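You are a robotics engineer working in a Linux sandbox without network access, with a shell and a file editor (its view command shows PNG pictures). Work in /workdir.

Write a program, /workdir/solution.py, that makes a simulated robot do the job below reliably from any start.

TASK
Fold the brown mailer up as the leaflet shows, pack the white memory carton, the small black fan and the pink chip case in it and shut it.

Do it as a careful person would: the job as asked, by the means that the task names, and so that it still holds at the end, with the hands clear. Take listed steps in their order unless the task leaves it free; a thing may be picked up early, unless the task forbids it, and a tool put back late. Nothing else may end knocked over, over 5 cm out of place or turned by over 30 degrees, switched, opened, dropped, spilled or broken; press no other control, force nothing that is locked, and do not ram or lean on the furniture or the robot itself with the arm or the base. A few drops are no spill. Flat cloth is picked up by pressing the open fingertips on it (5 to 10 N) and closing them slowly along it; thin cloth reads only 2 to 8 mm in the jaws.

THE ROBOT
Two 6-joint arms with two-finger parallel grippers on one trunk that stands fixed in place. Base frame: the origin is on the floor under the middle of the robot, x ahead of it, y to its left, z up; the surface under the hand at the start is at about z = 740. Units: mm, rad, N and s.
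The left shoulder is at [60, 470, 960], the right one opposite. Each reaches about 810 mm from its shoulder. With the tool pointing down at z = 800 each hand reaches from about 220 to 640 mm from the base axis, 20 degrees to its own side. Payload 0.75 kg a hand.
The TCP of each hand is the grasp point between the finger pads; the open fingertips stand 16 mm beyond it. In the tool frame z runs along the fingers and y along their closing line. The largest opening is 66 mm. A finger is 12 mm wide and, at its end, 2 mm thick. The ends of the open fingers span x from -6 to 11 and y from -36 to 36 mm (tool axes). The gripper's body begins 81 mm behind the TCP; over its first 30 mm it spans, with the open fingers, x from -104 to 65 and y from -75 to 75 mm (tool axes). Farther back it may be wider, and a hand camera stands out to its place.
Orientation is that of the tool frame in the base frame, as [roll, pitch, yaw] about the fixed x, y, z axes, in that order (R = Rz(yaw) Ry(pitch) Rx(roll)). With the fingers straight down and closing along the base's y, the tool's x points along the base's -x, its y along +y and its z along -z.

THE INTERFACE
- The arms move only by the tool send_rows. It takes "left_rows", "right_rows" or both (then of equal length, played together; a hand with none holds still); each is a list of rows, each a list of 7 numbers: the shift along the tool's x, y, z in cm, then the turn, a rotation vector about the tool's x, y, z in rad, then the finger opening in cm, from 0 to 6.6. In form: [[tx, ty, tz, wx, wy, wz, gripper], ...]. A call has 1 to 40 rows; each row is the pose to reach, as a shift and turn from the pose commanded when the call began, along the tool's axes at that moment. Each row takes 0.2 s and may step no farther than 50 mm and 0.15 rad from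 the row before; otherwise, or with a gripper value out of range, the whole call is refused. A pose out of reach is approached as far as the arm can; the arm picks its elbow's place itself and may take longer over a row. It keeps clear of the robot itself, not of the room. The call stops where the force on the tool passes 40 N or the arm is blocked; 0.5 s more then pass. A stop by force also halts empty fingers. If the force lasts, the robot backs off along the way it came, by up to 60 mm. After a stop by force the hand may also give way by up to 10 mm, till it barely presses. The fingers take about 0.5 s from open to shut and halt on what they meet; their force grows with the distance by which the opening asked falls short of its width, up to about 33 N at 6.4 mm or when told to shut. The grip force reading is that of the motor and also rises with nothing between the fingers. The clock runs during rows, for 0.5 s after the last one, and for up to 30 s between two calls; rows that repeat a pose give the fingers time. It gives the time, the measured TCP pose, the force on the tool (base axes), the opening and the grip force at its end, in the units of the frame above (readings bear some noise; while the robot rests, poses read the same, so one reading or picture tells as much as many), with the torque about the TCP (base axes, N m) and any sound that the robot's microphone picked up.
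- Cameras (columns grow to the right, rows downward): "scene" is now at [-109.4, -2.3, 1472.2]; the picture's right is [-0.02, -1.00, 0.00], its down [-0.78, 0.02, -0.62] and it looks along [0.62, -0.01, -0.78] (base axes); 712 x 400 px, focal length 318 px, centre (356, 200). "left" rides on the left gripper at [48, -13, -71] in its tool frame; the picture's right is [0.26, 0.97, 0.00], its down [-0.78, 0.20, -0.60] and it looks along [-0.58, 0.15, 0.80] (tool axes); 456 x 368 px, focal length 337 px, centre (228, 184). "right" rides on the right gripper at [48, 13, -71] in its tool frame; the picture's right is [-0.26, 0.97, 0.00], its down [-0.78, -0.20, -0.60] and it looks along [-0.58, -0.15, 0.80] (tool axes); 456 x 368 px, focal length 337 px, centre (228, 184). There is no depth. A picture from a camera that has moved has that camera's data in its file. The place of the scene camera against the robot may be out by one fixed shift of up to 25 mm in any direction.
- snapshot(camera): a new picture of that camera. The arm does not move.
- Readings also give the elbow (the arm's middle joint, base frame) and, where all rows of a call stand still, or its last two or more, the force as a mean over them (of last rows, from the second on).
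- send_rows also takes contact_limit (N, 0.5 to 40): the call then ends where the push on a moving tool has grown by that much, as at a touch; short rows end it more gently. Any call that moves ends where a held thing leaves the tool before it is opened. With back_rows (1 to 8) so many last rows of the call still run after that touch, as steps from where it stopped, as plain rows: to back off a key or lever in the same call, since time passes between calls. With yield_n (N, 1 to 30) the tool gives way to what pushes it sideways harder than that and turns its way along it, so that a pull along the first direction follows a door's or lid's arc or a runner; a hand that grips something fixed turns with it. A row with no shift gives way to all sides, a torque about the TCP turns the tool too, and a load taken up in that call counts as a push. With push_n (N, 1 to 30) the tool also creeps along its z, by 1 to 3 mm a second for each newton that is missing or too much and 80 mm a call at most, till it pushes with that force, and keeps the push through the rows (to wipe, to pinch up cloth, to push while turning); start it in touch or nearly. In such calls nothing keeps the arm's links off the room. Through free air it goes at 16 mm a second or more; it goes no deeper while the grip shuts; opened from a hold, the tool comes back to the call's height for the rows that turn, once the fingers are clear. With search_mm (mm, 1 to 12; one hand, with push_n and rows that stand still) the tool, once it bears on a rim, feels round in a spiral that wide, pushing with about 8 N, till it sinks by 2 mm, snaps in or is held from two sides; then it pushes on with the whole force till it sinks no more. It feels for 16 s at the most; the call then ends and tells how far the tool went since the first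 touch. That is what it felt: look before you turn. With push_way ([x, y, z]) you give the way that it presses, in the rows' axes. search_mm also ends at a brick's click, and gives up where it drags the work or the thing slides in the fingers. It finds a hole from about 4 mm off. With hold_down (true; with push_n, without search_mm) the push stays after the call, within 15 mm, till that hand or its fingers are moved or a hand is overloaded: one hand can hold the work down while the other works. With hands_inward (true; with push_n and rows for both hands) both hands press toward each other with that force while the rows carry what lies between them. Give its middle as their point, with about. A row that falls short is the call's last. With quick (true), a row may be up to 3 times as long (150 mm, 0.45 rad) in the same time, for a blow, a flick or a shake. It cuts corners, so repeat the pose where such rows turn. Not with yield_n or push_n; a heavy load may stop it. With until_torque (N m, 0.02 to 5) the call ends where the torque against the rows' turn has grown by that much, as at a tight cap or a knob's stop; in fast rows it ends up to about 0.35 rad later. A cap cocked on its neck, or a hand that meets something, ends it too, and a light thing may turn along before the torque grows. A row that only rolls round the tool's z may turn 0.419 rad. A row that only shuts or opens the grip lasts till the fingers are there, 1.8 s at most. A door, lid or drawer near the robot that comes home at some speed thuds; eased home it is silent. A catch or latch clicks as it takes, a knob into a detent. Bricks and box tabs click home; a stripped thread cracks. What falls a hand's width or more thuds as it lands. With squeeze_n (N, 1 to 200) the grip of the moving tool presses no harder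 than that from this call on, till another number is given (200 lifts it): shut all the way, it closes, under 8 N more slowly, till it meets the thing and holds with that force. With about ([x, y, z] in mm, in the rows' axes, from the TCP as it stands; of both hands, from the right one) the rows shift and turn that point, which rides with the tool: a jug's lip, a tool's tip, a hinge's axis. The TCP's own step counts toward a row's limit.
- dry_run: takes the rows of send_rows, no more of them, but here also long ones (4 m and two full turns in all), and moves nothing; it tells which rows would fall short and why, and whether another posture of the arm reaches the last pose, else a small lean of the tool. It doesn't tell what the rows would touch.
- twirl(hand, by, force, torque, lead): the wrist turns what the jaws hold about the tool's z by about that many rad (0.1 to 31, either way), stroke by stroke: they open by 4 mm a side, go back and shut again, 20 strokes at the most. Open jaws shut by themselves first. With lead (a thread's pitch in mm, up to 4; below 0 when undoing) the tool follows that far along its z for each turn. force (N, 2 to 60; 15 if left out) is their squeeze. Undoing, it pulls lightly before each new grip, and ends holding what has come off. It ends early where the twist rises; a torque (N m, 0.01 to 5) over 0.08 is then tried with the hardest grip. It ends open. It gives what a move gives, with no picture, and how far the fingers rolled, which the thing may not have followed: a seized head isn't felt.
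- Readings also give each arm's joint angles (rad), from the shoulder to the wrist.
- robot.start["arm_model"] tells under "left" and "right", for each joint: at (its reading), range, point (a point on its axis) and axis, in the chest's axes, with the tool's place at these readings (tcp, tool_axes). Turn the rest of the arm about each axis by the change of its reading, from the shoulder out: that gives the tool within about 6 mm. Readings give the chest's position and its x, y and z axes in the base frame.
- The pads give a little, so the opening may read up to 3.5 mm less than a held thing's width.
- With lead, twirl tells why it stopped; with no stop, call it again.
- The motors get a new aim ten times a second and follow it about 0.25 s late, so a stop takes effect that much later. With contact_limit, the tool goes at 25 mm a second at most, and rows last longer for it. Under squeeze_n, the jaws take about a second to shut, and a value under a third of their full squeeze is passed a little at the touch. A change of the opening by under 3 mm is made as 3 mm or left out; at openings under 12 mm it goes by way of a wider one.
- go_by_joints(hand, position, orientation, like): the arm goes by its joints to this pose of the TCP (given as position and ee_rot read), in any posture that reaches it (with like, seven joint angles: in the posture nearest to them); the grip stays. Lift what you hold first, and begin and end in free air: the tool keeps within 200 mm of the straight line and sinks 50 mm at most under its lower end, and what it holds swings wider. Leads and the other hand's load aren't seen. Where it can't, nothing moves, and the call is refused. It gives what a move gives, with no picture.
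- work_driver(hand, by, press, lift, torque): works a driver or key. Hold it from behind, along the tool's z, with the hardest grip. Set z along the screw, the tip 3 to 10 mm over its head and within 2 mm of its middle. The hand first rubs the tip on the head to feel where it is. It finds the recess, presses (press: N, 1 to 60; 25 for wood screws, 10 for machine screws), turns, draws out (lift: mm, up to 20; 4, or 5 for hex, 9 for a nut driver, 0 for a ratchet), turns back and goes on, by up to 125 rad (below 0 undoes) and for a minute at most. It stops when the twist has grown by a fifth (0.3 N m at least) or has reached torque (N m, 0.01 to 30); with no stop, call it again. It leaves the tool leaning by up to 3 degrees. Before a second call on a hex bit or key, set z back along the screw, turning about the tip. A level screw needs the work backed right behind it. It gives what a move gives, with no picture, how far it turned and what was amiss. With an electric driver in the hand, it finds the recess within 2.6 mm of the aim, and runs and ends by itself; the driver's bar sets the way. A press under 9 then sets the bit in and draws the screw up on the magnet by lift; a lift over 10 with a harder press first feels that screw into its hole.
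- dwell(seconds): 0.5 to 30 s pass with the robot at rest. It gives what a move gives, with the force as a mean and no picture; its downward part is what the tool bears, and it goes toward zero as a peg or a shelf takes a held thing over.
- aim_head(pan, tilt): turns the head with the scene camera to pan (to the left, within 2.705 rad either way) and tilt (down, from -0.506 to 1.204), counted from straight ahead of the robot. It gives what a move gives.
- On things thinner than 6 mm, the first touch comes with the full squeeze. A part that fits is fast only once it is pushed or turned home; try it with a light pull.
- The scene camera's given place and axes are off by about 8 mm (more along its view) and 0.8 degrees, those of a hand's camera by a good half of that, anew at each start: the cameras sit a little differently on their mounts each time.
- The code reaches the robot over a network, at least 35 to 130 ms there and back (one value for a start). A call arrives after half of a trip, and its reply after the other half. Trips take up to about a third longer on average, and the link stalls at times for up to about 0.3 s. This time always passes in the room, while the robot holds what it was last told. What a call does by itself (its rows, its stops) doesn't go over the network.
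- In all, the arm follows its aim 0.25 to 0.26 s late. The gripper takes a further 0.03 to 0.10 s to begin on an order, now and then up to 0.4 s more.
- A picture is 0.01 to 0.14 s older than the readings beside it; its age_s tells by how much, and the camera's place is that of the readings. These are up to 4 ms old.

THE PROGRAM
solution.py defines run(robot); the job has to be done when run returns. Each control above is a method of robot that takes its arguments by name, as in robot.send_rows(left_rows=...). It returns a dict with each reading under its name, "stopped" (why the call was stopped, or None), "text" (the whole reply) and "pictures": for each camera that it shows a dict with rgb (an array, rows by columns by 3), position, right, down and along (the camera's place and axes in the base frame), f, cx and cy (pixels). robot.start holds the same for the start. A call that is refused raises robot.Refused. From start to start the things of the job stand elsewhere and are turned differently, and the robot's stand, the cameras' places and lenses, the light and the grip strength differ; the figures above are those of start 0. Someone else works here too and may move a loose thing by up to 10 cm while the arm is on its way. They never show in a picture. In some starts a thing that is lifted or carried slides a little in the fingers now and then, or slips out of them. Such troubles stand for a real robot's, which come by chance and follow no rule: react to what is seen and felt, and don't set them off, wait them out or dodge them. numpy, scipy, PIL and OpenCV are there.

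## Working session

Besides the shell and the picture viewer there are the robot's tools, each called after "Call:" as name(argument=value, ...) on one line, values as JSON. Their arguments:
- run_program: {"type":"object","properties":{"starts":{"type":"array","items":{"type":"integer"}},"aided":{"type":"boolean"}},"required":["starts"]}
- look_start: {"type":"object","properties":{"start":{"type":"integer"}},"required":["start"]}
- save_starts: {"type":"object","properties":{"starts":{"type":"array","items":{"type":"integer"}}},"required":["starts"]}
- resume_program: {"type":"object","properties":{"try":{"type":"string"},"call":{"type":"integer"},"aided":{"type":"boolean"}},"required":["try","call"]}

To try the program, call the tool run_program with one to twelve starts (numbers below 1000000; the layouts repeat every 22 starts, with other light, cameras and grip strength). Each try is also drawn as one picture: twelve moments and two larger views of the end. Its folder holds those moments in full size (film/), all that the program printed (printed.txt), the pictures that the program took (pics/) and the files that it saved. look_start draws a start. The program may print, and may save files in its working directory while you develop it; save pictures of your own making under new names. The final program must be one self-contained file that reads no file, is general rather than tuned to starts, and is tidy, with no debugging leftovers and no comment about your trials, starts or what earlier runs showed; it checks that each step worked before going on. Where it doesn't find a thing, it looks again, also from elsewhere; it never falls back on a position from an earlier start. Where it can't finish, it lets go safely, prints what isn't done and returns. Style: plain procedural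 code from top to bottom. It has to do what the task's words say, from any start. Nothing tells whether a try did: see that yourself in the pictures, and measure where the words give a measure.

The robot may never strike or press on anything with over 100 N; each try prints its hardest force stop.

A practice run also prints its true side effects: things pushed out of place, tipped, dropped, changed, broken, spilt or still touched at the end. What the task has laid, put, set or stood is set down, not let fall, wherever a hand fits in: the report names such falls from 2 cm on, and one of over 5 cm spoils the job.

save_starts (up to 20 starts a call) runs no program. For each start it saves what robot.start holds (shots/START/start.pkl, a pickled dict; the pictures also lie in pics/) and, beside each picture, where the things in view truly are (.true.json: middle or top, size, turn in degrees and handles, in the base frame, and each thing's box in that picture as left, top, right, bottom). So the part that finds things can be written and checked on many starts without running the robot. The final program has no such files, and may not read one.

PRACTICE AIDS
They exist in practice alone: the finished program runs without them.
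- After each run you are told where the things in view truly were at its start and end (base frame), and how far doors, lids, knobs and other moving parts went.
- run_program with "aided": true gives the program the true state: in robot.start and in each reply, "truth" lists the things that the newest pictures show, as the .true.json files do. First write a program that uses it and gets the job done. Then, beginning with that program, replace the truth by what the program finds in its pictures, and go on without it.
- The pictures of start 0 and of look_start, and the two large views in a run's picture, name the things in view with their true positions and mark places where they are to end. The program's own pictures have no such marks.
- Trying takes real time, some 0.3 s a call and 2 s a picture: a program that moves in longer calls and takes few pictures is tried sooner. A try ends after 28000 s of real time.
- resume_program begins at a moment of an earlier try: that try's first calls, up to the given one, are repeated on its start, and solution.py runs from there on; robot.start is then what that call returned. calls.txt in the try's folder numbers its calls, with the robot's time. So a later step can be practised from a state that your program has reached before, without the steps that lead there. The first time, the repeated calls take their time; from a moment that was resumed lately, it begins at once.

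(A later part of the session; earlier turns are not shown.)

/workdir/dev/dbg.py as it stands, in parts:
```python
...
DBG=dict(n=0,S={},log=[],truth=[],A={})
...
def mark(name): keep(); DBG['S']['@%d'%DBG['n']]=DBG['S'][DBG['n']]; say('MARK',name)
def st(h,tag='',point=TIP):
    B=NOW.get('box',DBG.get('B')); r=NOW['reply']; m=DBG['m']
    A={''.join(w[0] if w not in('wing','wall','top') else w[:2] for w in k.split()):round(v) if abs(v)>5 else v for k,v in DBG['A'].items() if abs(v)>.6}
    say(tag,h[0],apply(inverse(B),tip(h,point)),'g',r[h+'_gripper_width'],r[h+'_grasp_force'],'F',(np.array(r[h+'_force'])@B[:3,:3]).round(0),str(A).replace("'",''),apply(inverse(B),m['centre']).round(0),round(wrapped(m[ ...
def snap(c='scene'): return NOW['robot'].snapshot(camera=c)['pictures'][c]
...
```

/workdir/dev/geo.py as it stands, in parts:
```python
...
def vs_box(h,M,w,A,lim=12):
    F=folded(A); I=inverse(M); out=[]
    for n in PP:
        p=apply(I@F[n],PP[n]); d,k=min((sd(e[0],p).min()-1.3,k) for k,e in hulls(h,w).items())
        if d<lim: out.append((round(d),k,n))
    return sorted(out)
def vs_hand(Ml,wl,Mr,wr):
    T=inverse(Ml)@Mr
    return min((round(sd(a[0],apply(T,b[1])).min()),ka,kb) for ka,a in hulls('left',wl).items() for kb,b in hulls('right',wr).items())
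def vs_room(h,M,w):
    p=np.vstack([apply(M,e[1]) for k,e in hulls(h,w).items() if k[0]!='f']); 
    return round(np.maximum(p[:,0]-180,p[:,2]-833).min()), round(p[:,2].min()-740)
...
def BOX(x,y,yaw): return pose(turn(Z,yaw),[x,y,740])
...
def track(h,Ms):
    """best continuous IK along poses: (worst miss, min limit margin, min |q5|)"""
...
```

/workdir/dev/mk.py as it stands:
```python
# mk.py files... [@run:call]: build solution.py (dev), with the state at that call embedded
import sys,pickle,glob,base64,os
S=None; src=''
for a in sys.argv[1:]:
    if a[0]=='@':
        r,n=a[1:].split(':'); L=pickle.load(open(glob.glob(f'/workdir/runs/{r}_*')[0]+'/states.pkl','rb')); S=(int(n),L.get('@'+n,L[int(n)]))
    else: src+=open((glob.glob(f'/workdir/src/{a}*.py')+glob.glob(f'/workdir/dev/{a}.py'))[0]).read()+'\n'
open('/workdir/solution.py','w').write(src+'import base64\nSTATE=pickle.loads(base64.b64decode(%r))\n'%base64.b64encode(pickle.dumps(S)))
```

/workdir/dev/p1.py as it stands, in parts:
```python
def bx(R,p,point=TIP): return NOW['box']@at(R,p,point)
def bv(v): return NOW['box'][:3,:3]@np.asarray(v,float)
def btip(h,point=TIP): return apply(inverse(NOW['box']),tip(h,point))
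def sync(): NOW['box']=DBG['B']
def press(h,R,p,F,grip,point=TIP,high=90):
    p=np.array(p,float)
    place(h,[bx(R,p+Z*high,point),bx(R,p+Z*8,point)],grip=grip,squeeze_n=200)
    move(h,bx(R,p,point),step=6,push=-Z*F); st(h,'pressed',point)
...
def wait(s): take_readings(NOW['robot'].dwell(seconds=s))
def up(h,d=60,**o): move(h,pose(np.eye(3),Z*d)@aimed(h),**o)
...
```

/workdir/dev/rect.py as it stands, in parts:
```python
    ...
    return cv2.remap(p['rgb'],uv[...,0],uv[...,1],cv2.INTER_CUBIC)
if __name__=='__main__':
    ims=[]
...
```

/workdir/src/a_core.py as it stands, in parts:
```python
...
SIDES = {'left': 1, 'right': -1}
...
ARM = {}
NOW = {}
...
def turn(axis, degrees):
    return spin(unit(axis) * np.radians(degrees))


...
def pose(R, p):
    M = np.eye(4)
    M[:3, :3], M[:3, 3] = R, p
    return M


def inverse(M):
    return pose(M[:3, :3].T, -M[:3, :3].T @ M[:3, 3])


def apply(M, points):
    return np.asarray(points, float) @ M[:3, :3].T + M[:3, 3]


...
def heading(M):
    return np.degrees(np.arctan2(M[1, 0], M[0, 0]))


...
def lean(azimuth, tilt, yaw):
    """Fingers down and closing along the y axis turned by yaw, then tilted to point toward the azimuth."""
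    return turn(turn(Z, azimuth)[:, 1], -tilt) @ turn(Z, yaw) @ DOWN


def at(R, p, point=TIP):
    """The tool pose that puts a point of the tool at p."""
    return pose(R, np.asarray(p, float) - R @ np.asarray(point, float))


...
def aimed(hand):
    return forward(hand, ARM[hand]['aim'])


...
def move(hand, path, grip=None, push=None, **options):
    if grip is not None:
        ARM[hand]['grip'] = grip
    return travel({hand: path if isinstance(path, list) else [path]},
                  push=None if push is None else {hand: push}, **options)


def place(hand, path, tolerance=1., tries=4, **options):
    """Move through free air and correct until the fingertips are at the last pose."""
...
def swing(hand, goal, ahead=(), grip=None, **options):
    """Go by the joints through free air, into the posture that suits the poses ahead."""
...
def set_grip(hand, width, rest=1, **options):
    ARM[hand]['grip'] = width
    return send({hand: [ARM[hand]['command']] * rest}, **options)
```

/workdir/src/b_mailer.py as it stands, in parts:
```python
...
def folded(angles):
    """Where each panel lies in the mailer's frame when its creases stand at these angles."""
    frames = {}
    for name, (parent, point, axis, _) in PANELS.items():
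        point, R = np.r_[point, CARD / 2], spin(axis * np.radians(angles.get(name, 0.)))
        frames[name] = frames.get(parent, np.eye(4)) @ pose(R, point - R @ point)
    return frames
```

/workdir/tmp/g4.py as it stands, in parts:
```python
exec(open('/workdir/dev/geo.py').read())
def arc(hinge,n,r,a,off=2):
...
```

```bash
cd /workdir && ./o
```

```text
/workdir/runs/045_start6
56 pressed l [-122.7   45.4   -0.3] g 65.9 0.0 F [-3.  2.  3.] {rbe: -12, bwa: 80, l: -39} [0. 0. 1.] 0 0
58 closed l [-114.8   46.8    0.5] g 39.6 3.7 F [-3. -1. -2.] {rbe: -12, bwa: 79, l: -40} [ 2. -0.  1.] -1 0
58 MARK closed
59 6 l [-113.9   46.9    3.1] g 36.3 2.8 F [-1. -1. -8.] {fwa: 3.0, rbe: -12, bwa: 79, l: -40} [3. 0. 1.] -1 0
60 12 l [-97.5  44.9  21.7] g 11.8 0.0 F [ 3. -3. -4.] {rbe: -12, bwa: 79, l: -40} [3. 0. 1.] -1 0
64 pressed l [-123.9   45.2    0.6] g 65.9 0.0 F [-6.  4. 10.] {rbe: -12, bwa: 79, l: -40} [0. 0. 1.] 0 0
66 closed l [-114.5   43.7    2.1] g 12.9 3.0 F [-3. -1. -2.] {rbe: -12, bwa: 78, l: -40} [ 2. -0.  1.] -1 0
66 MARK closed
67 6 l [-107.5   43.1   10.9] g 12.2 0.0 F [ 7. -3. -6.] {fwa: 0.7, rbe: -12, bwa: 78, l: -40} [ 2. -0.  1.] -1 0
67 MARK up
```

```bash
cd /workdir
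cat > tmp/g5.py <<'E'
exec(open('/workdir/dev/geo.py').read())
def lift(b): 
    c,s=turn(Z,b)[:2,0]; return at(lean(180,np.interp(b,[0,60],[0,8]),90),[-59+178*c+np.interp(b,[0,60],[0,12]),48,178*s+87])
def lidpt(th,lam,r,v):
    a,b=np.radians([th,th+lam]); return np.array([59+63*np.cos(a)+r*np.cos(b),v,1.3+63*np.sin(a)+r*np.sin(b)])
def P(a):
    ab=np.interp(a,[10,60,110,150],[90,78,78,76]); lag=np.interp(a,[10,80,105,130],[0,11,11,8])
    return at(lean(180,90-ab+lag,90),lidpt(a,ab-a,86,48))
for x in (330,360,390):
  for y in (60,130,200,250):
    for yaw in (-15,0):
        B=BOX(x,y,yaw); o=[]
        for p,w in (([-80,-40,2.6],0),([-20,-45,2.6],66)):
            d=apply(B,p)[:2]-[60,-470]; az=np.degrees(np.arctan2(d[1],d[0]))-yaw; t=np.clip((np.linalg.norm(d)-560)/3.3,25,45); H=B@at(lean(az,t,az),p)
            o.append((round(t),track('right',[H]),vs_room('right',H,w)[0]))
        print(x,y,yaw,*[str(k).replace('np.float64','') for k in (track('left',[B@lift(b) for b in range(0,66,8)]),track('left',[B@P(b) for b in range(0,151,15)]),*o)])
E
python3 tmp/g5.py | tr -d '()'
```

```text
330 60 -15 0, 0.36, 1.34 126, 0.03, 1.35 25, 0, 0.51, 0.36, -14 25, 0, 0.51, 0.37, 19
330 60 0 0, 0.48, 1.23 0, 0.29, 1.24 25, 0, 0.55, 0.32, -14 25, 0, 0.51, 0.37, 29
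330 130 -15 0, 0.55, 1.18 0, 0.33, 1.19 25, 0, 0.33, 0.56, -14 25, 0, 0.33, 0.56, 21
330 130 0 0, 0.63, 1.11 0, 0.5, 1.11 25, 0, 0.39, 0.5, -14 25, 0, 0.34, 0.55, 31
330 200 -15 0, 0.63, 1.08 0, 0.5, 1.08 35, 0, 0.18, 0.47, -26 35, 0, 0.18, 0.48, 16
330 200 0 0, 0.67, 1.02 0, 0.6, 1.03 30, 0, 0.21, 0.58, -19 34, 0, 0.19, 0.49, 27
330 250 -15 0, 0.66, 1.02 0, 0.56, 1.03 45, 0, 0.04, 0.37, -32 45, 0, 0.05, 0.36, 13
330 250 0 0, 0.69, 0.98 0, 0.63, 0.98 44, 0, 0.12, 0.3, -27 45, 0, 0.07, 0.34, 22
360 60 -15 0, 0.22, 1.45 75, 0.03, 1.47 25, 0, 0.49, 0.39, -2 25, 0, 0.47, 0.41, 48
360 60 0 0, 0.39, 1.31 141, 0.03, 1.32 25, 0, 0.53, 0.35, 4 25, 0, 0.47, 0.41, 58
360 130 -15 0, 0.46, 1.25 0, 0.05, 1.26 25, 0, 0.3, 0.59, 0 25, 0, 0.29, 0.6, 49
360 130 0 0, 0.56, 1.17 0, 0.38, 1.18 25, 0, 0.36, 0.53, 5 25, 0, 0.3, 0.6, 60
360 200 -15 0, 0.6, 1.14 0, 0.4, 1.15 38, 0, 0.17, 0.42, -7 38, 0, 0.16, 0.41, 42
360 200 0 0, 0.64, 1.08 0, 0.52, 1.09 33, 0, 0.19, 0.53, 2 38, 0, 0.17, 0.42, 52
360 250 -15 0, 0.63, 1.08 0, 0.48, 1.09 45, 28, 0.03, 0.42, -11 45, 25, 0.03, 0.42, 40
360 250 0 0, 0.66, 1.03 0, 0.56, 1.04 45, 0, 0.09, 0.32, -4 45, 16, 0.03, 0.4, 50
390 60 -15 92, 0.03, 1.67 63, 0.03, 1.8 25, 0, 0.46, 0.42, 23 25, 0, 0.43, 0.45, 76
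390 60 0 0, 0.27, 1.42 88, 0.03, 1.44 25, 0, 0.5, 0.38, 29 25, 0, 0.43, 0.45, 87
390 130 -15 0, 0.36, 1.35 24, 0.14, 1.36 25, 0, 0.27, 0.63, 25 25, 0, 0.24, 0.65, 78
390 130 0 0, 0.47, 1.25 0, 0.19, 1.26 25, 0, 0.32, 0.57, 31 25, 0, 0.25, 0.65, 88
390 200 -15 0, 0.51, 1.21 0, 0.23, 1.22 41, 0, 0.15, 0.36, 17 42, 0, 0.14, 0.34, 67
390 200 0 0, 0.59, 1.15 0, 0.41, 1.15 36, 0, 0.18, 0.46, 26 42, 0, 0.14, 0.35, 77
390 250 -15 0, 0.58, 1.15 0, 0.37, 1.16 45, 65, 0.03, 0.47, 16 45, 72, 0.03, 0.48, 67
390 250 0 0, 0.62, 1.1 0, 0.48, 1.1 45, 0, 0.04, 0.37, 23 45, 66, 0.03, 0.47, 77
```

```bash
cd /workdir && cat >> dev/p1.py <<'E'
def carry(h,x,y,yaw,**o):
    G=pose(turn(Z,yaw),[x,y,740]); move(h,G@inverse(NOW['box'])@aimed(h),step=15,**o); NOW['box']=G; st(h,'carried')
def radial(h,p,least=25):
    d=apply(NOW['box'],p)[:2]-ARM[h]['points'][0][:2]
    return np.degrees(np.arctan2(d[1],d[0]))-heading(NOW['box']),np.clip((np.linalg.norm(d)-560)/3.3,least,45)
E
cat > dev/e14.py <<'E'
def main(robot):
    sync(); h='left'; g='right'; r=86
    R=lean(55,30,55); move(g,[bx(R,[-28,-30,15]),bx(R,[-70,-110,70])])
    carry(h,372,170,-10); sync()
    p=[-80,-40,2.6]; az,t=radial(g,p,30); R=lean(az,t,az); press(g,R,p,15,0,high=50)
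    def L(b):
        c,s=turn(Z,b)[:2,0]; return bx(lean(180,np.interp(b,[0,60],[0,8]),90),[-59+178*c+np.interp(b,[0,60],[0,12]),48,178*s+89])
    for A in ((8,16),(24,32),(40,48),(56,64)):
        move(h,[L(b) for b in A],step=12); st(h,A[-1])
    mark('lifted'); snap(); wait(5); st(h,'dwelt')
    up(g,10); move(g,bx(R,[-110,-80,70])); st(h,'free')
    move(h,[L(b) for b in (48,32,16,0)],step=15); st(h,'down'); sync(); mark('down'); snap()
    p=[-20,-45,2.6]; az,t=radial(g,p,30); R=lean(az,t,az); press(g,R,p,20,66,high=70)
    def P(a):
        ab=np.interp(a,[10,60,110,150],[90,78,78,76]); lag=np.interp(a,[10,80,105,130],[0,11,11,8])
        return bx(lean(180,90-ab+lag,90),lidpt(a,ab-a,r,48))
    move(h,[P(a) for a in range(5,96,15)]+[P(104)],step=12,push=bv([-3,0,0])); st(h,104)
    move(h,P(120),step=12,push=bv([-3,0,-4])); st(h,120)
    move(g,[bx(R,np.array(p)+[0,-5,20]),bx(R,[-40,-120,80]),bx(R,[-70,-170,130])]); st(h,'free')
    move(h,[P(a) for a in (135,145,150)],step=10,push=-Z*6); st(h,150)
    wait(10); st(h,'dwelt')
    R=lean(180,12,90); move(h,[P(a) for a in (140,120)]+[bx(R,lidpt(100,-22,r,48))],step=15); st(h,'back'); sync()
    carry(h,400,170,-20); mark('carried')
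    set_grip(h,66,rest=2); st(h,'open'); p=btip(h); R=lean(0,0,90)
    move(h,[bx(R,p+[15,30,10]),bx(R,[p[0]+15,170,p[2]+10]),bx(R,[-60,200,170])]); st(h,'off'); sync(); mark('off'); snap(); st(h)
E
python3 dev/mk.py a_ b_ dbg p1 e14 @040:31
```

```text
(no output)
```

Call:
resume_program(try="040_start6", call=31, aided=true)

```text
start 6: the program ran to its end; ended at 121 s after 34 calls; force stops 0; side effects: none; picture: runs/046_start6/film.png
truly, at the start (base frame, mm): brown mailer middle [341.0, 49.0, 741.0], turned -77.0 degrees; white memory carton middle [401.0, -261.0, 756.0], turned -85.0 degrees; brown mailer inside top [345.0, 50.0, 743.0], turned -77.0 degrees; small black fan middle [316.0, -269.0, 756.0], turned -81.0 degrees; pink chip case middle [482.0, -254.0, 756.0], turned -90.0 degrees; brown mailer front wall middle [253.0, 29.0, 741.0], turned to 0.0 degrees (shut 90.0, open 0.0); brown mailer left front ear middle [227.0, 148.0, 741.0], turned to -0.0 degrees (shut 90.0, open 0.0); brown mailer left outer wall middle [312.0, 176.0, 741.0], turned to -0.0 degrees (shut 90.0, open 0.0); brown mailer right front ear middle [280.0, -89.0, 741.0], turned to -0.0 degrees (shut 90.0, open 0.0); order board middle [401.0, -261.0, 744.0], turned -85.0 degrees; brown mailer back wall middle [429.0, 69.0, 741.0], turned to -0.0 degrees (shut 90.0, open 0.0); brown mailer right outer wall middle [369.0, -78.0, 741.0], turned to -0.0 degrees (shut 90.0, open 0.0); brown mailer left wall top middle [305.0, 210.0, 741.0], turned to 0.0 degrees (shut 90.0, open 0.0); brown mailer left back ear middle [401.0, 187.0, 741.0], turned to 0.0 degrees (shut 90.0, open 0.0); brown mailer right wall top middle [377.0, -112.0, 741.0],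 turned to 0.0 degrees (shut 90.0, open 0.0); brown mailer left inner wall middle [297.0, 243.0, 741.0], turned to 0.0 degrees (shut 90.0, open 0.0)
truly, at the end (base frame, mm): brown mailer middle [388.0, 175.0, 741.0], turned -110.0 degrees; white memory carton middle [401.0, -261.0, 756.0], turned -85.0 degrees; brown mailer inside top [391.0, 173.0, 743.0], turned -110.0 degrees; small black fan middle [316.0, -269.0, 756.0], turned -81.0 degrees; brown mailer right front ear middle [267.0, 89.0, 757.0], turned to 0.1 degrees (shut 90.0, open 0.0); brown mailer right inner wall middle [321.0, -13.0, 742.0], turned to -0.0 degrees (shut 90.0, open 0.0); brown mailer right wall top middle [332.0, 20.0, 742.0], turned to 0.0 degrees (shut 90.0, open 0.0); brown mailer right outer wall middle [344.0, 52.0, 742.0], turned to 0.0 degrees (shut 90.0, open 0.0); brown mailer left inner wall middle [455.0, 362.0, 742.0], turned to -0.0 degrees (shut 90.0, open 0.0); brown mailer left front ear middle [349.0, 317.0, 757.0], turned to 0.2 degrees (shut 90.0, open 0.0); brown mailer right back ear middle [408.0, 39.0, 771.0], turned to -0.7 degrees (shut 90.0, open 0.0); brown mailer left wall top middle [443.0, 330.0, 742.0], turned to -0.0 degrees (shut 90.0, open 0.0); brown mailer right lid wing middle [449.0, 36.0, 851.0], turned to -1.4 degrees (shut 90.0, open 0.0); brown mailer left lid wing middle [522.0, 244.0, 852.0], turned to 1.2 degrees (shut 90.0, open 0.0); brown mailer left outer wall middle [432.0, 297.0, 742.0], turned to 0.1 degrees (shut 90.0, open 0.0); brown mailer left back ear middle [490.0, 267.0, 771.0], turned to -0.7 degrees (shut 90.0, open 0.0)
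truly, parts that move: brown mailer front wall turns from 90 (shut) to 0 (open) degrees: 0 at the start, 0 to 59.3 on the way, 31.7 at the end; brown mailer left front ear turns from 90 (shut) to 0 (open) degrees: -0 at the start, -0 to 0.2 on the way, 0.2 at the end; brown mailer left outer wall turns from 90 (shut) to 0 (open) degrees: -0 at the start, -0 to 0.4 on the way, 0.1 at the end; brown mailer right front ear turns from 90 (shut) to 0 (open) degrees: -0 at the start, -0 to 0.1 on the way, 0.1 at the end; brown mailer back wall turns from 90 (shut) to 0 (open) degrees: -0 at the start, -0 to 141.5 on the way, 79.2 at the end; brown mailer right outer wall turns from 90 (shut) to 0 (open) degrees: -0 at the start, -1.4 to 2.2 on the way, 0 at the end; brown mailer left wall top turns from 90 (shut) to 0 (open) degrees: 0 at the start, 0 to 0 on the way, -0 at the end; brown mailer left back ear turns from 90 (shut) to 0 (open) degrees: 0 at the start, -11.4 to 0.1 on the way, -0.7 at the end
```

```bash
cd /workdir && ./o
```

```text
/workdir/runs/046_start6
33 carried l [121.   48.6  96.9] g 1.9 31.0 F [-8.  2.  1.] {tf: 1.4, llwi: 1.3, l: 84, bwa: 4.5} [-5. -3.  1.] 1 0
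39 pressed r [-78.9 -43.5   5.2] g 0.0 23.8 F [ -3. -14.  21.] {tf: 1.4, llwi: 1.3, l: 84, bwa: 4.4} [ 0. -0.  2.] 0 0
40 16 l [117.8  50.7 137.7] g 1.9 31.1 F [ 2.  1. -6.] {fwa: 12, tf: 1.4, llwi: 1.3, l: 70, rowa: 1.6, bwa: 7} [-1.  1. 14.] 0 12
41 32 l [101.1  51.3 182.2] g 1.9 31.0 F [ 3. -0. -4.] {fwa: 27, tf: 1.4, llwi: 1.3, l: 53, rowa: 1.9, bwa: 8} [-7.  1. 29.] 1 27
42 48 l [ 72.8  51.9 220.4] g 2.2 31.0 F [14. -5.  1.] {fwa: 43, tf: 1.4, llwi: 1.2, l: 38, rowa: 2.2, bwa: 6} [-16.   1.  42.] 1 43
43 64 l [ 35.6  52.2 248.8] g 2.2 31.3 F [11. -5.  2.] {fwa: 58, tf: 1.4, llwi: 1.2, l: 24, rowa: 2.2, bwa: 3.8} [-30.   1.  52.] 1 59
43 MARK lifted
45 dwelt l [ 34.9  52.3 249.5] g 2.2 30.9 F [10. -3.  1.] {fwa: 59, tf: 1.4, llwi: 1.2, l: 24, rowa: 2.2, bwa: 3.0} [-31.   2.  53.] 1 60
47 free l [ 33.1  51.4 250.1] g 1.9 31.2 F [ 7. -3.  1.] {tf: 1.4, llwi: 1.2, rowa: -1.4, l: 32, fwa: 33, bwa: 0.7} [-57.  -1.  66.] 1 50
48 down l [120.7  50.1  91.5] g 1.9 30.8 F [ 3.  1. 12.] {tf: 1.3, llwi: 1.2, l: 88, fwa: 32} [-6.  0.  2.] 0 0
48 MARK down
55 pressed r [-19.7 -48.2   5.3] g 65.9 0.0 F [-2. -7. 21.] {tf: 1.3, llwi: 1.2, l: 88, fwa: 32} [0. 0. 1.] 0 0
56 104 l [ 64.2  50.8 149.5] g 3.0 30.6 F [17. -5.  1.] {tf: -2.3, llwi: 1.2, l: -31, fwa: 32, bwa: 106} [-1. -0.  1.] 1 0
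57 120 l [ 54.   51.3 148.9] g 3.0 30.8 F [20. -5.  8.] {tf: -2.1, llwi: 1.2, l: -33, fwa: 32, bwa: 112, rlwi: -12} [-1.  1.  1.] 1 0
58 free l [ 48.8  49.8 147.3] g 1.9 31.1 F [ 7. -2.  5.] {tf: -1.5, llwi: 1.2, l: -36, rlwi: -1.4, bwa: 108} [-22.  -0.   2.] 1 0
59 150 l [ 29.5  49.7 124.7] g 2.2 30.5 F [ 9. -3. 16.] {tf: -1.5, llwi: 1.2, l: -74, rlwi: -1.4, bwa: 139, lbe: -4.3, rbe: -4.3} [-22.  -0.   1.] 1 0
60 dwelt l [ 27.3  49.5 123.1] g 2.2 30.7 F [ 1.  1. 10.] {tf: -1.5, llwi: 1.2, l: -76, rlwi: -1.4, lbe: -11, bwa: 142, rbe: -11} [-22.  -0.   1.] 1 0
61 back l [ 67.   49.2 151.3] g 2.2 30.6 F [ 9. -5.  3.] {tf: -1.5, llwi: 1.2, l: -14, bwa: 88, rlwi: -1.4, lbe: -0.7, rbe: -0.7} [-20.  -1.   1.] 1 0
62 carried l [ 87.5  48.2 150.4] g 1.9 30.7 F [-16.   3.   1.] {tf: -1.5, llwi: 1.2, l: -0.8, bwa: 76, lbe: -0.7, rlwi: -1.4, rbe: -0.7} [-13.  -0.   2.] -1 0
62 MARK carried
63 open l [ 88.2  51.4 148.2] g 65.9 0.1 F [-15.   3.  -1.] {llwi: 1.2, tf: -0.7, l: -17, bwa: 79, lbe: -0.7, rlwi: -1.4, rbe: -0.7} [-13.  -0.   1.] 0 0
64 off l [-60.7 202.6 166.1] g 65.9 0.0 F [ 8.  0. -0.] {rbe: -0.7, rlwi: -1.4, llwi: 1.2, lbe: -0.7} [-13.   1.   1.] 0 0
64 MARK off
65  l [-47.7 202.  166.1] g 65.9 0.0 F [ 8.  0. -0.] {rbe: -0.7, rlwi: -1.4, llwi: 1.2, lbe: -0.7} [0. 0. 1.] 0 0
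```

```bash
cd /workdir && cat > dev/e15.py <<'E'
def main(robot):
    sync(); h='left'; g='right'; v=45
    def F(a,r,off=0):
        c,s=turn(Z,a)[:2,0]; return bx(lean(0,90-a,-90),[-59-r*c,v,1.3+r*s])
    R=lean(0,22,-90); c,s=turn(Z,32)[:2,0]; E=np.array([-59-63*c,v,1.3+63*s]); n=np.array([np.cos(np.radians(22)),0,np.sin(np.radians(22))])
    G=lambda d: bx(R,E+n*6+R[:,2]*d)
    swing(h,G(-70),[G(15),F(120,35)],grip=44); place(h,[G(-15),G(17)],tolerance=2); st(h,'in'); mark('in'); snap()
    set_grip(h,0,squeeze_n=200,rest=3); st(h,'shut')
    p=btip(h); r=(p[2]-1.3)/np.sin(np.radians(68)); NOW['box']=NOW['box']@pose(np.eye(3),X*(p[0]+59+r*np.cos(np.radians(68))))
    for A in ((75,90),(100,110),(120,)):
        move(h,[F(a,r) for a in A],step=12,push=-Z*4); st(h,A[-1])
    wait(10); st(h,'dwelt'); snap()
    move(h,[F(a,r) for a in (105,90,80)],step=15); st(h,'back')
    set_grip(h,40,rest=2); move(h,[F(80,100),bx(lean(0,0,-90),[-70,150,150])]); st(h,'off'); sync(); mark('off')
    R=lean(90,33,-90); P=lambda d: bx(R,np.array([-66,-45,42])+R[:,2]*d)
    swing(g,P(-70),[P(0)],grip=50); place(g,P(0),tolerance=2); st(g,'in')
    set_grip(g,0,squeeze_n=200,rest=3); st(g,'shut'); move(g,P(0),push=-Z*6); st(g,'held'); sync(); mark('held'); snap()
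E
python3 dev/mk.py a_ b_ dbg p1 e15 @046:65
```

```text
(no output)
```

Call:
resume_program(try="046_start6", call=65, aided=true)

```text
start 6: the program ran to its end; ended at 154 s after 12 calls; force stops 2, the hardest at 40 N; side effects: none; picture: runs/047_start6/film.png
truly, at the start (base frame, mm): brown mailer middle [341.0, 49.0, 741.0], turned -77.0 degrees; white memory carton middle [401.0, -261.0, 756.0], turned -85.0 degrees; brown mailer inside top [345.0, 50.0, 743.0], turned -77.0 degrees; small black fan middle [316.0, -269.0, 756.0], turned -81.0 degrees; pink chip case middle [482.0, -254.0, 756.0], turned -90.0 degrees; brown mailer front wall middle [253.0, 29.0, 741.0], turned to 0.0 degrees (shut 90.0, open 0.0); brown mailer left front ear middle [227.0, 148.0, 741.0], turned to -0.0 degrees (shut 90.0, open 0.0); brown mailer left outer wall middle [312.0, 176.0, 741.0], turned to -0.0 degrees (shut 90.0, open 0.0); brown mailer right front ear middle [280.0, -89.0, 741.0], turned to -0.0 degrees (shut 90.0, open 0.0); order board middle [401.0, -261.0, 744.0], turned -85.0 degrees; brown mailer back wall middle [429.0, 69.0, 741.0], turned to -0.0 degrees (shut 90.0, open 0.0); brown mailer right outer wall middle [369.0, -78.0, 741.0], turned to -0.0 degrees (shut 90.0, open 0.0); brown mailer left wall top middle [305.0, 210.0, 741.0], turned to 0.0 degrees (shut 90.0, open 0.0); brown mailer left back ear middle [401.0, 187.0, 741.0], turned to 0.0 degrees (shut 90.0, open 0.0); brown mailer right wall top middle [377.0, -112.0, 741.0], turned to 0.0 degrees (shut 90.0, open 0.0); brown mailer left inner wall middle [297.0, 243.0, 741.0], turned to 0.0 degrees (shut 90.0, open 0.0)
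truly, at the end (base frame, mm): brown mailer middle [366.0, 182.0, 741.0], turned -110.0 degrees; white memory carton middle [401.0, -261.0, 756.0], turned -85.0 degrees; brown mailer inside top [370.0, 181.0, 743.0], turned -110.0 degrees; small black fan middle [316.0, -269.0, 756.0], turned -81.0 degrees; brown mailer left front ear middle [340.0, 322.0, 768.0], turned to 0.2 degrees (shut 90.0, open 0.0); brown mailer right front ear middle [255.0, 94.0, 768.0], turned to 0.1 degrees (shut 90.0, open 0.0); brown mailer right inner wall middle [297.0, -4.0, 742.0], turned to -0.0 degrees (shut 90.0, open 0.0); brown mailer right wall top middle [309.0, 28.0, 742.0], turned to -0.0 degrees (shut 90.0, open 0.0); brown mailer right outer wall middle [321.0, 61.0, 742.0], turned to 0.1 degrees (shut 90.0, open 0.0); brown mailer right back ear middle [387.0, 45.0, 771.0], turned to -0.7 degrees (shut 90.0, open 0.0); brown mailer right lid wing middle [433.0, 40.0, 848.0], turned to -1.4 degrees (shut 90.0, open 0.0); brown mailer left wall top middle [424.0, 337.0, 742.0], turned to -0.0 degrees (shut 90.0, open 0.0); brown mailer left outer wall middle [411.0, 304.0, 742.0], turned to 0.3 degrees (shut 90.0, open 0.0); brown mailer left inner wall middle [436.0, 369.0, 742.0], turned to -0.0 degrees (shut 90.0, open 0.0); brown mailer front wall middle [297.0, 208.0, 769.0], turned to 61.5 degrees (shut 90.0, open 0.0); brown mailer left back ear middle [471.0, 273.0, 771.0], turned to -0.7 degrees (shut 90.0, open 0.0)
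truly, parts that move: brown mailer front wall turns from 90 (shut) to 0 (open) degrees: 0 at the start, 0 to 108.1 on the way, 61.5 at the end; brown mailer left front ear turns from 90 (shut) to 0 (open) degrees: -0 at the start, -0 to 0.2 on the way, 0.2 at the end; brown mailer left outer wall turns from 90 (shut) to 0 (open) degrees: -0 at the start, -0 to 0.4 on the way, 0.3 at the end; brown mailer right front ear turns from 90 (shut) to 0 (open) degrees: -0 at the start, -0 to 0.1 on the way, 0.1 at the end; brown mailer back wall turns from 90 (shut) to 0 (open) degrees: -0 at the start, -0 to 141.5 on the way, 75.1 at the end; brown mailer right outer wall turns from 90 (shut) to 0 (open) degrees: -0 at the start, -1.4 to 2.2 on the way, 0.1 at the end; brown mailer left wall top turns from 90 (shut) to 0 (open) degrees: 0 at the start, 0 to 0 on the way, -0 at the end; brown mailer left back ear turns from 90 (shut) to 0 (open) degrees: 0 at the start, -11.4 to 0.1 on the way, -0.7 at the end
GIVEUP a place is out of reach of the right hand
```

```bash
cd /workdir && ./o
```

```text
/workdir/runs/047_start6
67 in l [-99.5  44.2  22.6] g 43.7 0.0 F [-4.  1.  3.] {fwa: 31, bwa: 78, rbe: -0.7, lbe: -0.7} [0. 0. 1.] 0 0
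67 MARK in
69 shut l [-98.1  43.4  23. ] g 11.1 31.3 F [-7.  2. 10.] {fwa: 31, bwa: 78, lbe: -0.7, rbe: -0.7, rlwi: -1.4} [0. 0. 1.] 1 0
70 90 l [-53.5  43.1  37.5] g 10.4 31.1 F [-14.   4.  26.] {fwa: 52, bwa: 77, lbe: -0.7, rbe: -0.7, rlwi: -1.4} [33. -1.  1.] 0 0
71 STOP stopped in row 5 (left hand): the force on the tool passed its limit at 40 N (the readings are from after the stop); the commanded pose is now the measured one []
71 110 l [-38.8  42.9  47.3] g 8.9 30.6 F [ 7. -0.  7.] {fwa: 73, bwa: 77, lbe: -0.7, l: -23, rbe: -0.7} [34. -1.  1.] 0 0 stopped in row 5 (left hand): the force on the tool passed its limit at 40 N (the readings are from after the stop); the commanded pose i
72 STOP stopped in row 4 (left hand): the force on the tool passed its limit at 40 N (the readings are from after the stop); the commanded pose is now the measured one []
72 120 l [-28.5  42.8  50.3] g 7.4 31.2 F [11. -3.  5.] {fwa: 87, bwa: 77, lbe: -0.7, l: -23, llwi: 1.2} [32. -2.  1.] 0 0 stopped in row 4 (left hand): the force on the tool passed its limit at 40 N (the readings are from after the stop); the commanded pose i
73 dwelt l [-29.2  42.9  50.5] g 2.6 31.0 F [0. 0. 1.] {fwa: 108, bwa: 76, lbe: -0.7, l: -23, llwi: 1.2} [10. -1.  3.] 0 1
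75 back l [-54.7  43.7  44.8] g 2.6 31.6 F [-4.  2. 30.] {fwa: 80, bwa: 75, lbe: -0.7, rbe: -0.7, rlwi: -1.4} [ 7. -1.  2.] 0 0
77 off l [-73.7 150.9 149.8] g 40.3 0.1 F [-2. -1. -5.] {rbe: -0.7, rlwi: -1.4, fwa: 62, lbe: -0.7} [ 7. -1.  1.] 0 0
77 MARK off
77 GIVEUP a place is out of reach of the right hand
```

```bash
cd /workdir && cat > dev/e15.py <<'E'
def main(robot):
    sync(); h='left'; g='right'; v=55
    carry(h,420,180,-3)
    set_grip(h,66,rest=2); st(h,'open'); p=btip(h); R=lean(0,0,90)
    move(h,[bx(R,p+[15,30,10]),bx(R,[p[0]+15,170,p[2]+10]),bx(R,[-60,200,170])]); sync(); st(h,'off'); mark('off')
    def F(a,r,z=2,side=0):
        c,s=turn(Z,a)[:2,0]; return bx(turn(Y,a-90)@lean(-90,side,-90),[-59-r*c,v,1.3+z+r*s])
    R=lean(0,32,-90); c,s=turn(Z,32)[:2,0]; E=np.array([-59-63*c,v,1.3+63*s]); n=np.array([np.cos(np.radians(32)),0,np.sin(np.radians(32))])
    G=lambda d: bx(R,E+n*(4-d*.1)+R[:,2]*d)
    swing(h,G(-70),[G(15),F(120,35)],grip=44); place(h,[G(-15),G(19)],tolerance=2); st(h,'in'); mark('in')
    set_grip(h,0,squeeze_n=200,rest=2); st(h,'shut')
    up(h,24,step=8); st(h,'up'); sync(); r=44
    for A in ((65,),(80,95),(110,120)):
        move(h,[F(a,r) for a in A],step=12); st(h,A[-1])
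    wait(10); st(h,'dwelt')
    move(h,[F(a,r) for a in (105,90)],step=15); st(h,'back'); mark('back')
    move(h,[F(90,r,0,s) for s in (10,20,33)],step=15,push=-Z*4); st(h,'turned'); sync()
    carry(h,385,160,-28); sync(); mark('held'); snap()
E
python3 dev/mk.py a_ b_ dbg p1 e15 @046:62
```

```text
(no output)
```

Call:
resume_program(try="046_start6", call=62, aided=true)

```text
start 6: the program ran to its end; ended at 155 s after 16 calls; force stops 0; side effects: mailer front is still touched; picture: runs/048_start6/film.png
truly, at the start (base frame, mm): brown mailer middle [341.0, 49.0, 741.0], turned -77.0 degrees; white memory carton middle [401.0, -261.0, 756.0], turned -85.0 degrees; brown mailer inside top [345.0, 50.0, 743.0], turned -77.0 degrees; small black fan middle [316.0, -269.0, 756.0], turned -81.0 degrees; pink chip case middle [482.0, -254.0, 756.0], turned -90.0 degrees; brown mailer front wall middle [253.0, 29.0, 741.0], turned to 0.0 degrees (shut 90.0, open 0.0); brown mailer left front ear middle [227.0, 148.0, 741.0], turned to -0.0 degrees (shut 90.0, open 0.0); brown mailer left outer wall middle [312.0, 176.0, 741.0], turned to -0.0 degrees (shut 90.0, open 0.0); brown mailer right front ear middle [280.0, -89.0, 741.0], turned to -0.0 degrees (shut 90.0, open 0.0); order board middle [401.0, -261.0, 744.0], turned -85.0 degrees; brown mailer back wall middle [429.0, 69.0, 741.0], turned to -0.0 degrees (shut 90.0, open 0.0); brown mailer right outer wall middle [369.0, -78.0, 741.0], turned to -0.0 degrees (shut 90.0, open 0.0); brown mailer left wall top middle [305.0, 210.0, 741.0], turned to 0.0 degrees (shut 90.0, open 0.0); brown mailer left back ear middle [401.0, 187.0, 741.0], turned to 0.0 degrees (shut 90.0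, open 0.0); brown mailer right wall top middle [377.0, -112.0, 741.0], turned to 0.0 degrees (shut 90.0, open 0.0); brown mailer left inner wall middle [297.0, 243.0, 741.0], turned to 0.0 degrees (shut 90.0, open 0.0)
truly, at the end (base frame, mm): brown mailer middle [385.0, 164.0, 742.0], turned -115.0 degrees; white memory carton middle [401.0, -261.0, 756.0], turned -85.0 degrees; brown mailer inside top [389.0, 162.0, 743.0], turned -115.0 degrees; small black fan middle [316.0, -269.0, 756.0], turned -81.0 degrees; brown mailer left front ear middle [383.0, 299.0, 772.0], turned to 0.2 degrees (shut 90.0, open 0.0); brown mailer front wall middle [332.0, 189.0, 773.0], turned to 89.5 degrees (shut 90.0, open 0.0); brown mailer left outer wall middle [440.0, 282.0, 742.0], turned to 0.7 degrees (shut 90.0, open 0.0); brown mailer left wall top middle [455.0, 313.0, 742.0], turned to -0.0 degrees (shut 90.0, open 0.0); brown mailer right front ear middle [280.0, 79.0, 772.0], turned to 0.1 degrees (shut 90.0, open 0.0); brown mailer left back ear middle [498.0, 245.0, 771.0], turned to -0.7 degrees (shut 90.0, open 0.0); brown mailer back wall middle [446.0, 135.0, 772.0], turned to 74.8 degrees (shut 90.0, open 0.0); brown mailer right inner wall middle [301.0, -17.0, 742.0], turned to -0.0 degrees (shut 90.0, open 0.0); brown mailer right wall top middle [315.0, 15.0, 742.0], turned to 0.0 degrees (shut 90.0, open 0.0); brown mailer left inner wall middle [470.0, 344.0, 743.0], turned to -0.0 degrees (shut 90.0, open 0.0); brown mailer right outer wall middle [330.0, 46.0, 742.0], turned to 0.0 degrees (shut 90.0, open 0.0); brown mailer right back ear middle [395.0, 26.0, 771.0], turned to -0.7 degrees (shut 90.0, open 0.0)
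truly, parts that move: brown mailer front wall turns from 90 (shut) to 0 (open) degrees: 0 at the start, 0 to 116.6 on the way, 89.5 at the end; brown mailer left front ear turns from 90 (shut) to 0 (open) degrees: -0 at the start, -0 to 0.2 on the way, 0.2 at the end; brown mailer left outer wall turns from 90 (shut) to 0 (open) degrees: -0 at the start, -0 to 1.3 on the way, 0.7 at the end; brown mailer right front ear turns from 90 (shut) to 0 (open) degrees: -0 at the start, -0 to 0.1 on the way, 0.1 at the end; brown mailer back wall turns from 90 (shut) to 0 (open) degrees: -0 at the start, -0 to 141.5 on the way, 74.8 at the end; brown mailer right outer wall turns from 90 (shut) to 0 (open) degrees: -0 at the start, -1.4 to 2.2 on the way, 0 at the end; brown mailer left wall top turns from 90 (shut) to 0 (open) degrees: 0 at the start, 0 to 0 on the way, -0 at the end; brown mailer left back ear turns from 90 (shut) to 0 (open) degrees: 0 at the start, -11.4 to 0.1 on the way, -0.7 at the end
```

```bash
cd /workdir && ./o
```

```text
/workdir/runs/048_start6
63 carried l [ 99.8  48.7 151. ] g 1.9 31.2 F [15. -9.  3.] {tf: -1.5, llwi: 1.2, l: -0.9, bwa: 77, lbe: -0.7, rlwi: -1.4} [ 4. -2.  2.] 1 0
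64 open l [100.6  51.  151.3] g 65.9 0.1 F [10. -4.  0.] {llwi: 1.2, tf: -0.8, l: -16, bwa: 79, lbe: -0.7, rlwi: -1.4} [ 4. -2.  1.] 1 0
65 off l [-59.7 204.  167.5] g 65.9 0.0 F [ 8. -1. -1.] {llwi: 1.2, lbe: -0.7, fwa: 31, rbe: -0.7} [0. 0. 1.] 0 0
65 MARK off
68 in l [-100.8   54.3   20.4] g 43.7 0.1 F [-2.  4.  3.] {fwa: 31, bwa: 79, lbe: -0.7, llwi: 1.2} [0. 0. 1.] 0 0
68 MARK in
69 shut l [-99.6  54.   21.2] g 9.2 30.8 F [-4.  2.  9.] {fwa: 29, bwa: 78, lbe: -0.7, llwi: 1.2} [-1. -0.  2.] 1 0
70 up l [-97.5  53.2  46.6] g 2.6 31.2 F [ 3. -4. -5.] {fwa: 50, bwa: 77, lbe: -0.7, llwi: 1.2} [-14.  -1.   5.] 0 4
71 65 l [-77.2  55.2  44.7] g 2.6 31.0 F [-4.  2.  1.] {fwa: 60, bwa: 76, lbe: -0.7, llwi: 1.2} [2. 0. 3.] 0 1
72 95 l [-54.2  54.8  48.2] g 2.6 31.3 F [-5.  3.  3.] {fwa: 90, bwa: 76, lbe: -0.7, llwi: 1.2, l: -21} [ 3. -1.  2.] 0 0
73 120 l [-35.   55.   44.1] g 2.6 31.3 F [-6.  4.  5.] {fwa: 116, bwa: 76, lbe: -0.7, llwi: 1.2, l: -21, rbe: -0.7} [2. 0. 2.] 0 0
74 dwelt l [-34.2  54.7  43.5] g 2.6 31.4 F [-3.  1.  5.] {fwa: 117, bwa: 76, lbe: -0.7, llwi: 1.2, l: -21, rbe: -0.7} [2. 0. 1.] 0 0
75 back l [-58.4  54.8  48.1] g 2.2 30.8 F [ 6. -5. -2.] {fwa: 88, bwa: 76, lbe: -0.7, llwi: 1.2, l: -22} [0. 0. 1.] 0 0
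75 MARK back
76 turned l [-58.6  52.2  48.8] g 2.6 30.8 F [ 3. -4. 10.] {fwa: 88, lowa: 1.3, lbe: -0.7, bwa: 76, llwi: 1.2, l: -22} [-1. -1.  3.] -1 1
77 carried l [-59.4  53.5  47.9] g 2.6 30.6 F [-8. -0.  7.] {fwa: 89, lowa: 0.7, lbe: -0.7, bwa: 75, rbe: -0.7} [-2.  4.  2.] 3 0
77 MARK held
```

```bash
cd /workdir && cat > tmp/g6.py <<'E'
exec(open('/workdir/dev/geo.py').read())
H=at(lean(-90,33,-90),[-59,55,46]); A={'front':90,'back':76,'lid':-21}
def ear(wall,side,e,R,r=38,off=10,z=32):
    s=SIDES[side]; F=folded(dict(A,**{side+' '+wall+' ear':e}))[side+' '+wall+' ear']; k=1 if wall=='back' else -1
    return at(R,apply(F,[k*(59+z),s*(95+r),1.3-off]))
def run(tag,h,wall,Rs,Bs):
    E=(-10,30,60,90,120,150); Ms=[ear(wall,h,e,Rs(e)) for e in E]
    c=[]
    for e,M in zip(E,Ms):
        o=[x for x in vs_box(h,M,0,dict(A,**{h+' '+wall+' ear':e}),14) if not(x[1][0]=='f' and x[2]==h+' '+wall+' ear')]
        c.append(str(o[0]).replace("'",'').replace(h+' ','') if o else '-')
    hh=min((vs_hand(H,2,M,0) if h=='right' else vs_hand(M,0,H,2))[0] for M in Ms)
    print(tag,*c,'hh',hh,*[str((track(h,[B@M for M in Ms]),min(vs_room(h,B@M,0)[0] for M in Ms))).replace('np.float64','').replace('(','').replace(')','')+' |' for B in Bs])
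if __name__=='__main__':
  Bs=[BOX(395,120,-25),BOX(395,205,-25)]
  for yaw in (90,180,0):
    for t in (20,35):
        run('front %d %d'%(yaw,t),'right','front',lambda e:lean(90,t,yaw),Bs)
  for yaw in (90,180,0,135):
    for az,t in ((90,35),(70,35),(70,45)):
        run('back %d %d %d'%(yaw,az,t),'right','back',lambda e:lean(az,t,yaw),Bs)
E
python3 tmp/g6.py
```

```text
front 90 20 - - - - - (10, f+, front) hh 19 0, 0.35, 0.58, 21 | 145, 0.03, 0.82, 21 |
front 90 35 - - - - - (9, f+, front) hh 39 0, 0.46, 0.13, 5 | 0, 0.2, 0.34, 5 |
front 180 20 - - - - - (5, f+, front) hh 42 0, 0.36, 0.56, 13 | 139, 0.03, 0.81, 13 |
front 180 35 - - - - - (4, f+, front) hh 64 0, 0.46, 0.12, 1 | 0, 0.2, 0.33, 1 |
front 0 20 - - - - - (11, f-, front) hh 42 0, 0.36, 0.57, 25 | 139, 0.03, 0.81, 25 |
front 0 35 - - - - (13, hous, wing) (10, f+, front) hh 64 0, 0.46, 0.12, 15 | 0, 0.21, 0.33, 15 |
back 90 90 35 (3, f-, wing) (10, body, wing) (7, body, wing) (8, body, wing) (3, body, wing) (-6, body, wing) hh 43 0, 0.44, 0.24, 91 | 0, 0.19, 0.37, 91 |
back 90 70 35 (4, cf-, wing) - - - - (8, body, wing) hh 36 0, 0.44, 0.19, 74 | 0, 0.17, 0.4, 74 |
back 90 70 45 (11, cf-, wing) - - - - (11, body, wing) hh 50 0, 0.46, 0.16, 65 | 0, 0.24, 0.19, 65 |
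back 180 90 35 (7, f-, wing) - - (9, cube, wing) (5, cube, wing) (-5, cube, wing) hh 61 0, 0.45, 0.22, 55 | 0, 0.2, 0.36, 55 |
back 180 70 35 (8, f-, wing) - - - - (8, cube, wing) hh 59 0, 0.44, 0.18, 36 | 0, 0.18, 0.39, 36 |
back 180 70 45 - - - - - (9, cube, wing) hh 72 0, 0.46, 0.17, 25 | 0, 0.24, 0.19, 25 |
back 0 90 35 (2, body, wing) (12, cf+, wing) (10, hous, wing) (-1, hous, wing) (-13, hous, wing) (-23, hous, wing) hh 61 0, 0.45, 0.23, 115 | 0, 0.2, 0.36, 115 |
back 0 70 35 (5, f+, wing) - - - (8, hous, wing) (-3, hous, wing) hh 59 0, 0.45, 0.18, 91 | 0, 0.18, 0.39, 91 |
back 0 70 45 - - - - - (2, hous, wing) hh 71 0, 0.47, 0.16, 71 | 0, 0.25, 0.18, 71 |
back 135 90 35 (-1, body, wing) (7, body, wing) (9, body, wing) - - (10, body, lid) hh 47 0, 0.45, 0.23, 85 | 0, 0.2, 0.36, 85 |
back 135 70 35 (8, body, wing) - - - - - hh 46 0, 0.44, 0.19, 68 | 0, 0.17, 0.4, 68 |
back 135 70 45 - - - - - (11, body, front ear) hh 61 0, 0.46, 0.17, 60 | 0, 0.24, 0.19, 60 |
```

```bash
cd /workdir && cat >> dev/p1.py <<'E'
def earpt(wall,side,e,r=38,off=10,z=32,a=None):
    s=SIDES[side]; F=folded({wall:a,side+' '+wall+' ear':e})[side+' '+wall+' ear']; k=1 if wall=='back' else -1
    return apply(F,[k*(59+z),s*(95+r),1.3-off])
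E
cat > dev/e16.py <<'E'
def main(robot):
    sync(); h='right'
    for wall,R in (('front',lean(85,28,150)),('back',lean(70,36,150))):
        a=DBG['A'][wall+' wall']; P=lambda e,**k: bx(R,earpt(wall,h,e,a=a,**k))
        if wall=='front': swing(h,P(0,off=22,r=75,z=90),[P(0),P(150)],grip=0)
        else: move(h,P(0,off=20,r=80,z=40))
        place(h,P(0,off=20),tolerance=3); st(h,'at')
        for A in ((0,20,40,60),(80,100),(120,135),(150,),(160,)):
            move(h,[P(e) for e in A],step=12); st(h,A[-1])
        wait(10); st(h,'dwelt'); snap(h)
        move(h,[P(e,off=12) for e in (140,120,100,80,60)]+[P(60,off=25,r=70)],step=20); st(h,'back'); mark(wall); snap(); snap(h)
E
python3 dev/mk.py a_ b_ dbg p1 e16 @048:77
```

```text
(no output)
```

Call:
resume_program(try="048_start6", call=77, aided=true)

```text
start 6: the program ran to its end; ended at 206 s after 28 calls; force stops 0; side effects: mailer front is still touched; picture: runs/049_start6/film.png
truly, at the start (base frame, mm): brown mailer middle [341.0, 49.0, 741.0], turned -77.0 degrees; white memory carton middle [401.0, -261.0, 756.0], turned -85.0 degrees; brown mailer inside top [345.0, 50.0, 743.0], turned -77.0 degrees; small black fan middle [316.0, -269.0, 756.0], turned -81.0 degrees; pink chip case middle [482.0, -254.0, 756.0], turned -90.0 degrees; brown mailer front wall middle [253.0, 29.0, 741.0], turned to 0.0 degrees (shut 90.0, open 0.0); brown mailer left front ear middle [227.0, 148.0, 741.0], turned to -0.0 degrees (shut 90.0, open 0.0); brown mailer left outer wall middle [312.0, 176.0, 741.0], turned to -0.0 degrees (shut 90.0, open 0.0); brown mailer right front ear middle [280.0, -89.0, 741.0], turned to -0.0 degrees (shut 90.0, open 0.0); order board middle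 [401.0, -261.0, 744.0], turned -85.0 degrees; brown mailer back wall middle [429.0, 69.0, 741.0], turned to -0.0 degrees (shut 90.0, open 0.0); brown mailer right outer wall middle [369.0, -78.0, 741.0], turned to -0.0 degrees (shut 90.0, open 0.0); brown mailer left wall top middle [305.0, 210.0, 741.0], turned to 0.0 degrees (shut 90.0, open 0.0); brown mailer left back ear middle [401.0, 187.0, 741.0], turned to 0.0 degrees (shut 90.0, open 0.0); brown mailer right wall top middle [377.0, -112.0, 741.0], turned to 0.0 degrees (shut 90.0, open 0.0); brown mailer left inner wall middle [297.0, 243.0, 741.0], turned to 0.0 degrees (shut 90.0, open 0.0)
truly, at the end (base frame, mm): brown mailer middle [384.0, 163.0, 741.0], turned -117.0 degrees; white memory carton middle [401.0, -261.0, 756.0], turned -85.0 degrees; brown mailer inside top [388.0, 161.0, 743.0], turned -117.0 degrees; small black fan middle [316.0, -269.0, 756.0], turned -81.0 degrees; pink chip case middle [482.0, -254.0, 756.0], turned -90.0 degrees; brown mailer right wall top middle [310.0, 16.0, 742.0], turned to -0.0 degrees (shut 90.0, open 0.0); brown mailer right outer wall middle [326.0, 47.0, 742.0], turned to 0.0 degrees (shut 90.0, open 0.0); brown mailer left front ear middle [387.0, 298.0, 772.0], turned to 0.2 degrees (shut 90.0, open 0.0); brown mailer front wall middle [332.0, 190.0, 773.0], turned to 90.1 degrees (shut 90.0, open 0.0); brown mailer right back ear middle [384.0, 56.0, 780.0], turned to 87.9 degrees (shut 90.0, open 0.0); brown mailer right inner wall middle [294.0, -14.0, 742.0], turned to -0.0 degrees (shut 90.0, open 0.0); brown mailer right front ear middle [314.0, 98.0, 772.0], turned to 101.7 degrees (shut 90.0, open 0.0); brown mailer left outer wall middle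 [443.0, 279.0, 742.0], turned to 0.6 degrees (shut 90.0, open 0.0); brown mailer right lid wing middle [450.0, 6.0, 837.0], turned to -1.3 degrees (shut 90.0, open 0.0); brown mailer left wall top middle [459.0, 310.0, 742.0], turned to -0.0 degrees (shut 90.0, open 0.0); brown mailer left back ear middle [503.0, 239.0, 769.0], turned to -0.6 degrees (shut 90.0, open 0.0)
truly, parts that move: brown mailer front wall turns from 90 (shut) to 0 (open) degrees: 0 at the start, 0 to 116.6 on the way, 90.1 at the end; brown mailer left front ear turns from 90 (shut) to 0 (open) degrees: -0 at the start, -0 to 0.2 on the way, 0.2 at the end; brown mailer left outer wall turns from 90 (shut) to 0 (open) degrees: -0 at the start, -0 to 1.3 on the way, 0.6 at the end; brown mailer right front ear turns from 90 (shut) to 0 (open) degrees: -0 at the start, -0 to 170.4 on the way, 101.7 at the end; brown mailer back wall turns from 90 (shut) to 0 (open) degrees: -0 at the start, -0 to 89 on the way, 64.5 at the end; brown mailer right outer wall turns from 90 (shut) to 0 (open) degrees: -0 at the start, -0 to 0.1 on the way, 0 at the end; brown mailer left wall top turns from 90 (shut) to 0 (open) degrees: 0 at the start, 0 to 0 on the way, -0 at the end; brown mailer left back ear turns from 90 (shut) to 0 (open) degrees: 0 at the start, -0.7 to 0 on the way, -0.6 at the end
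```

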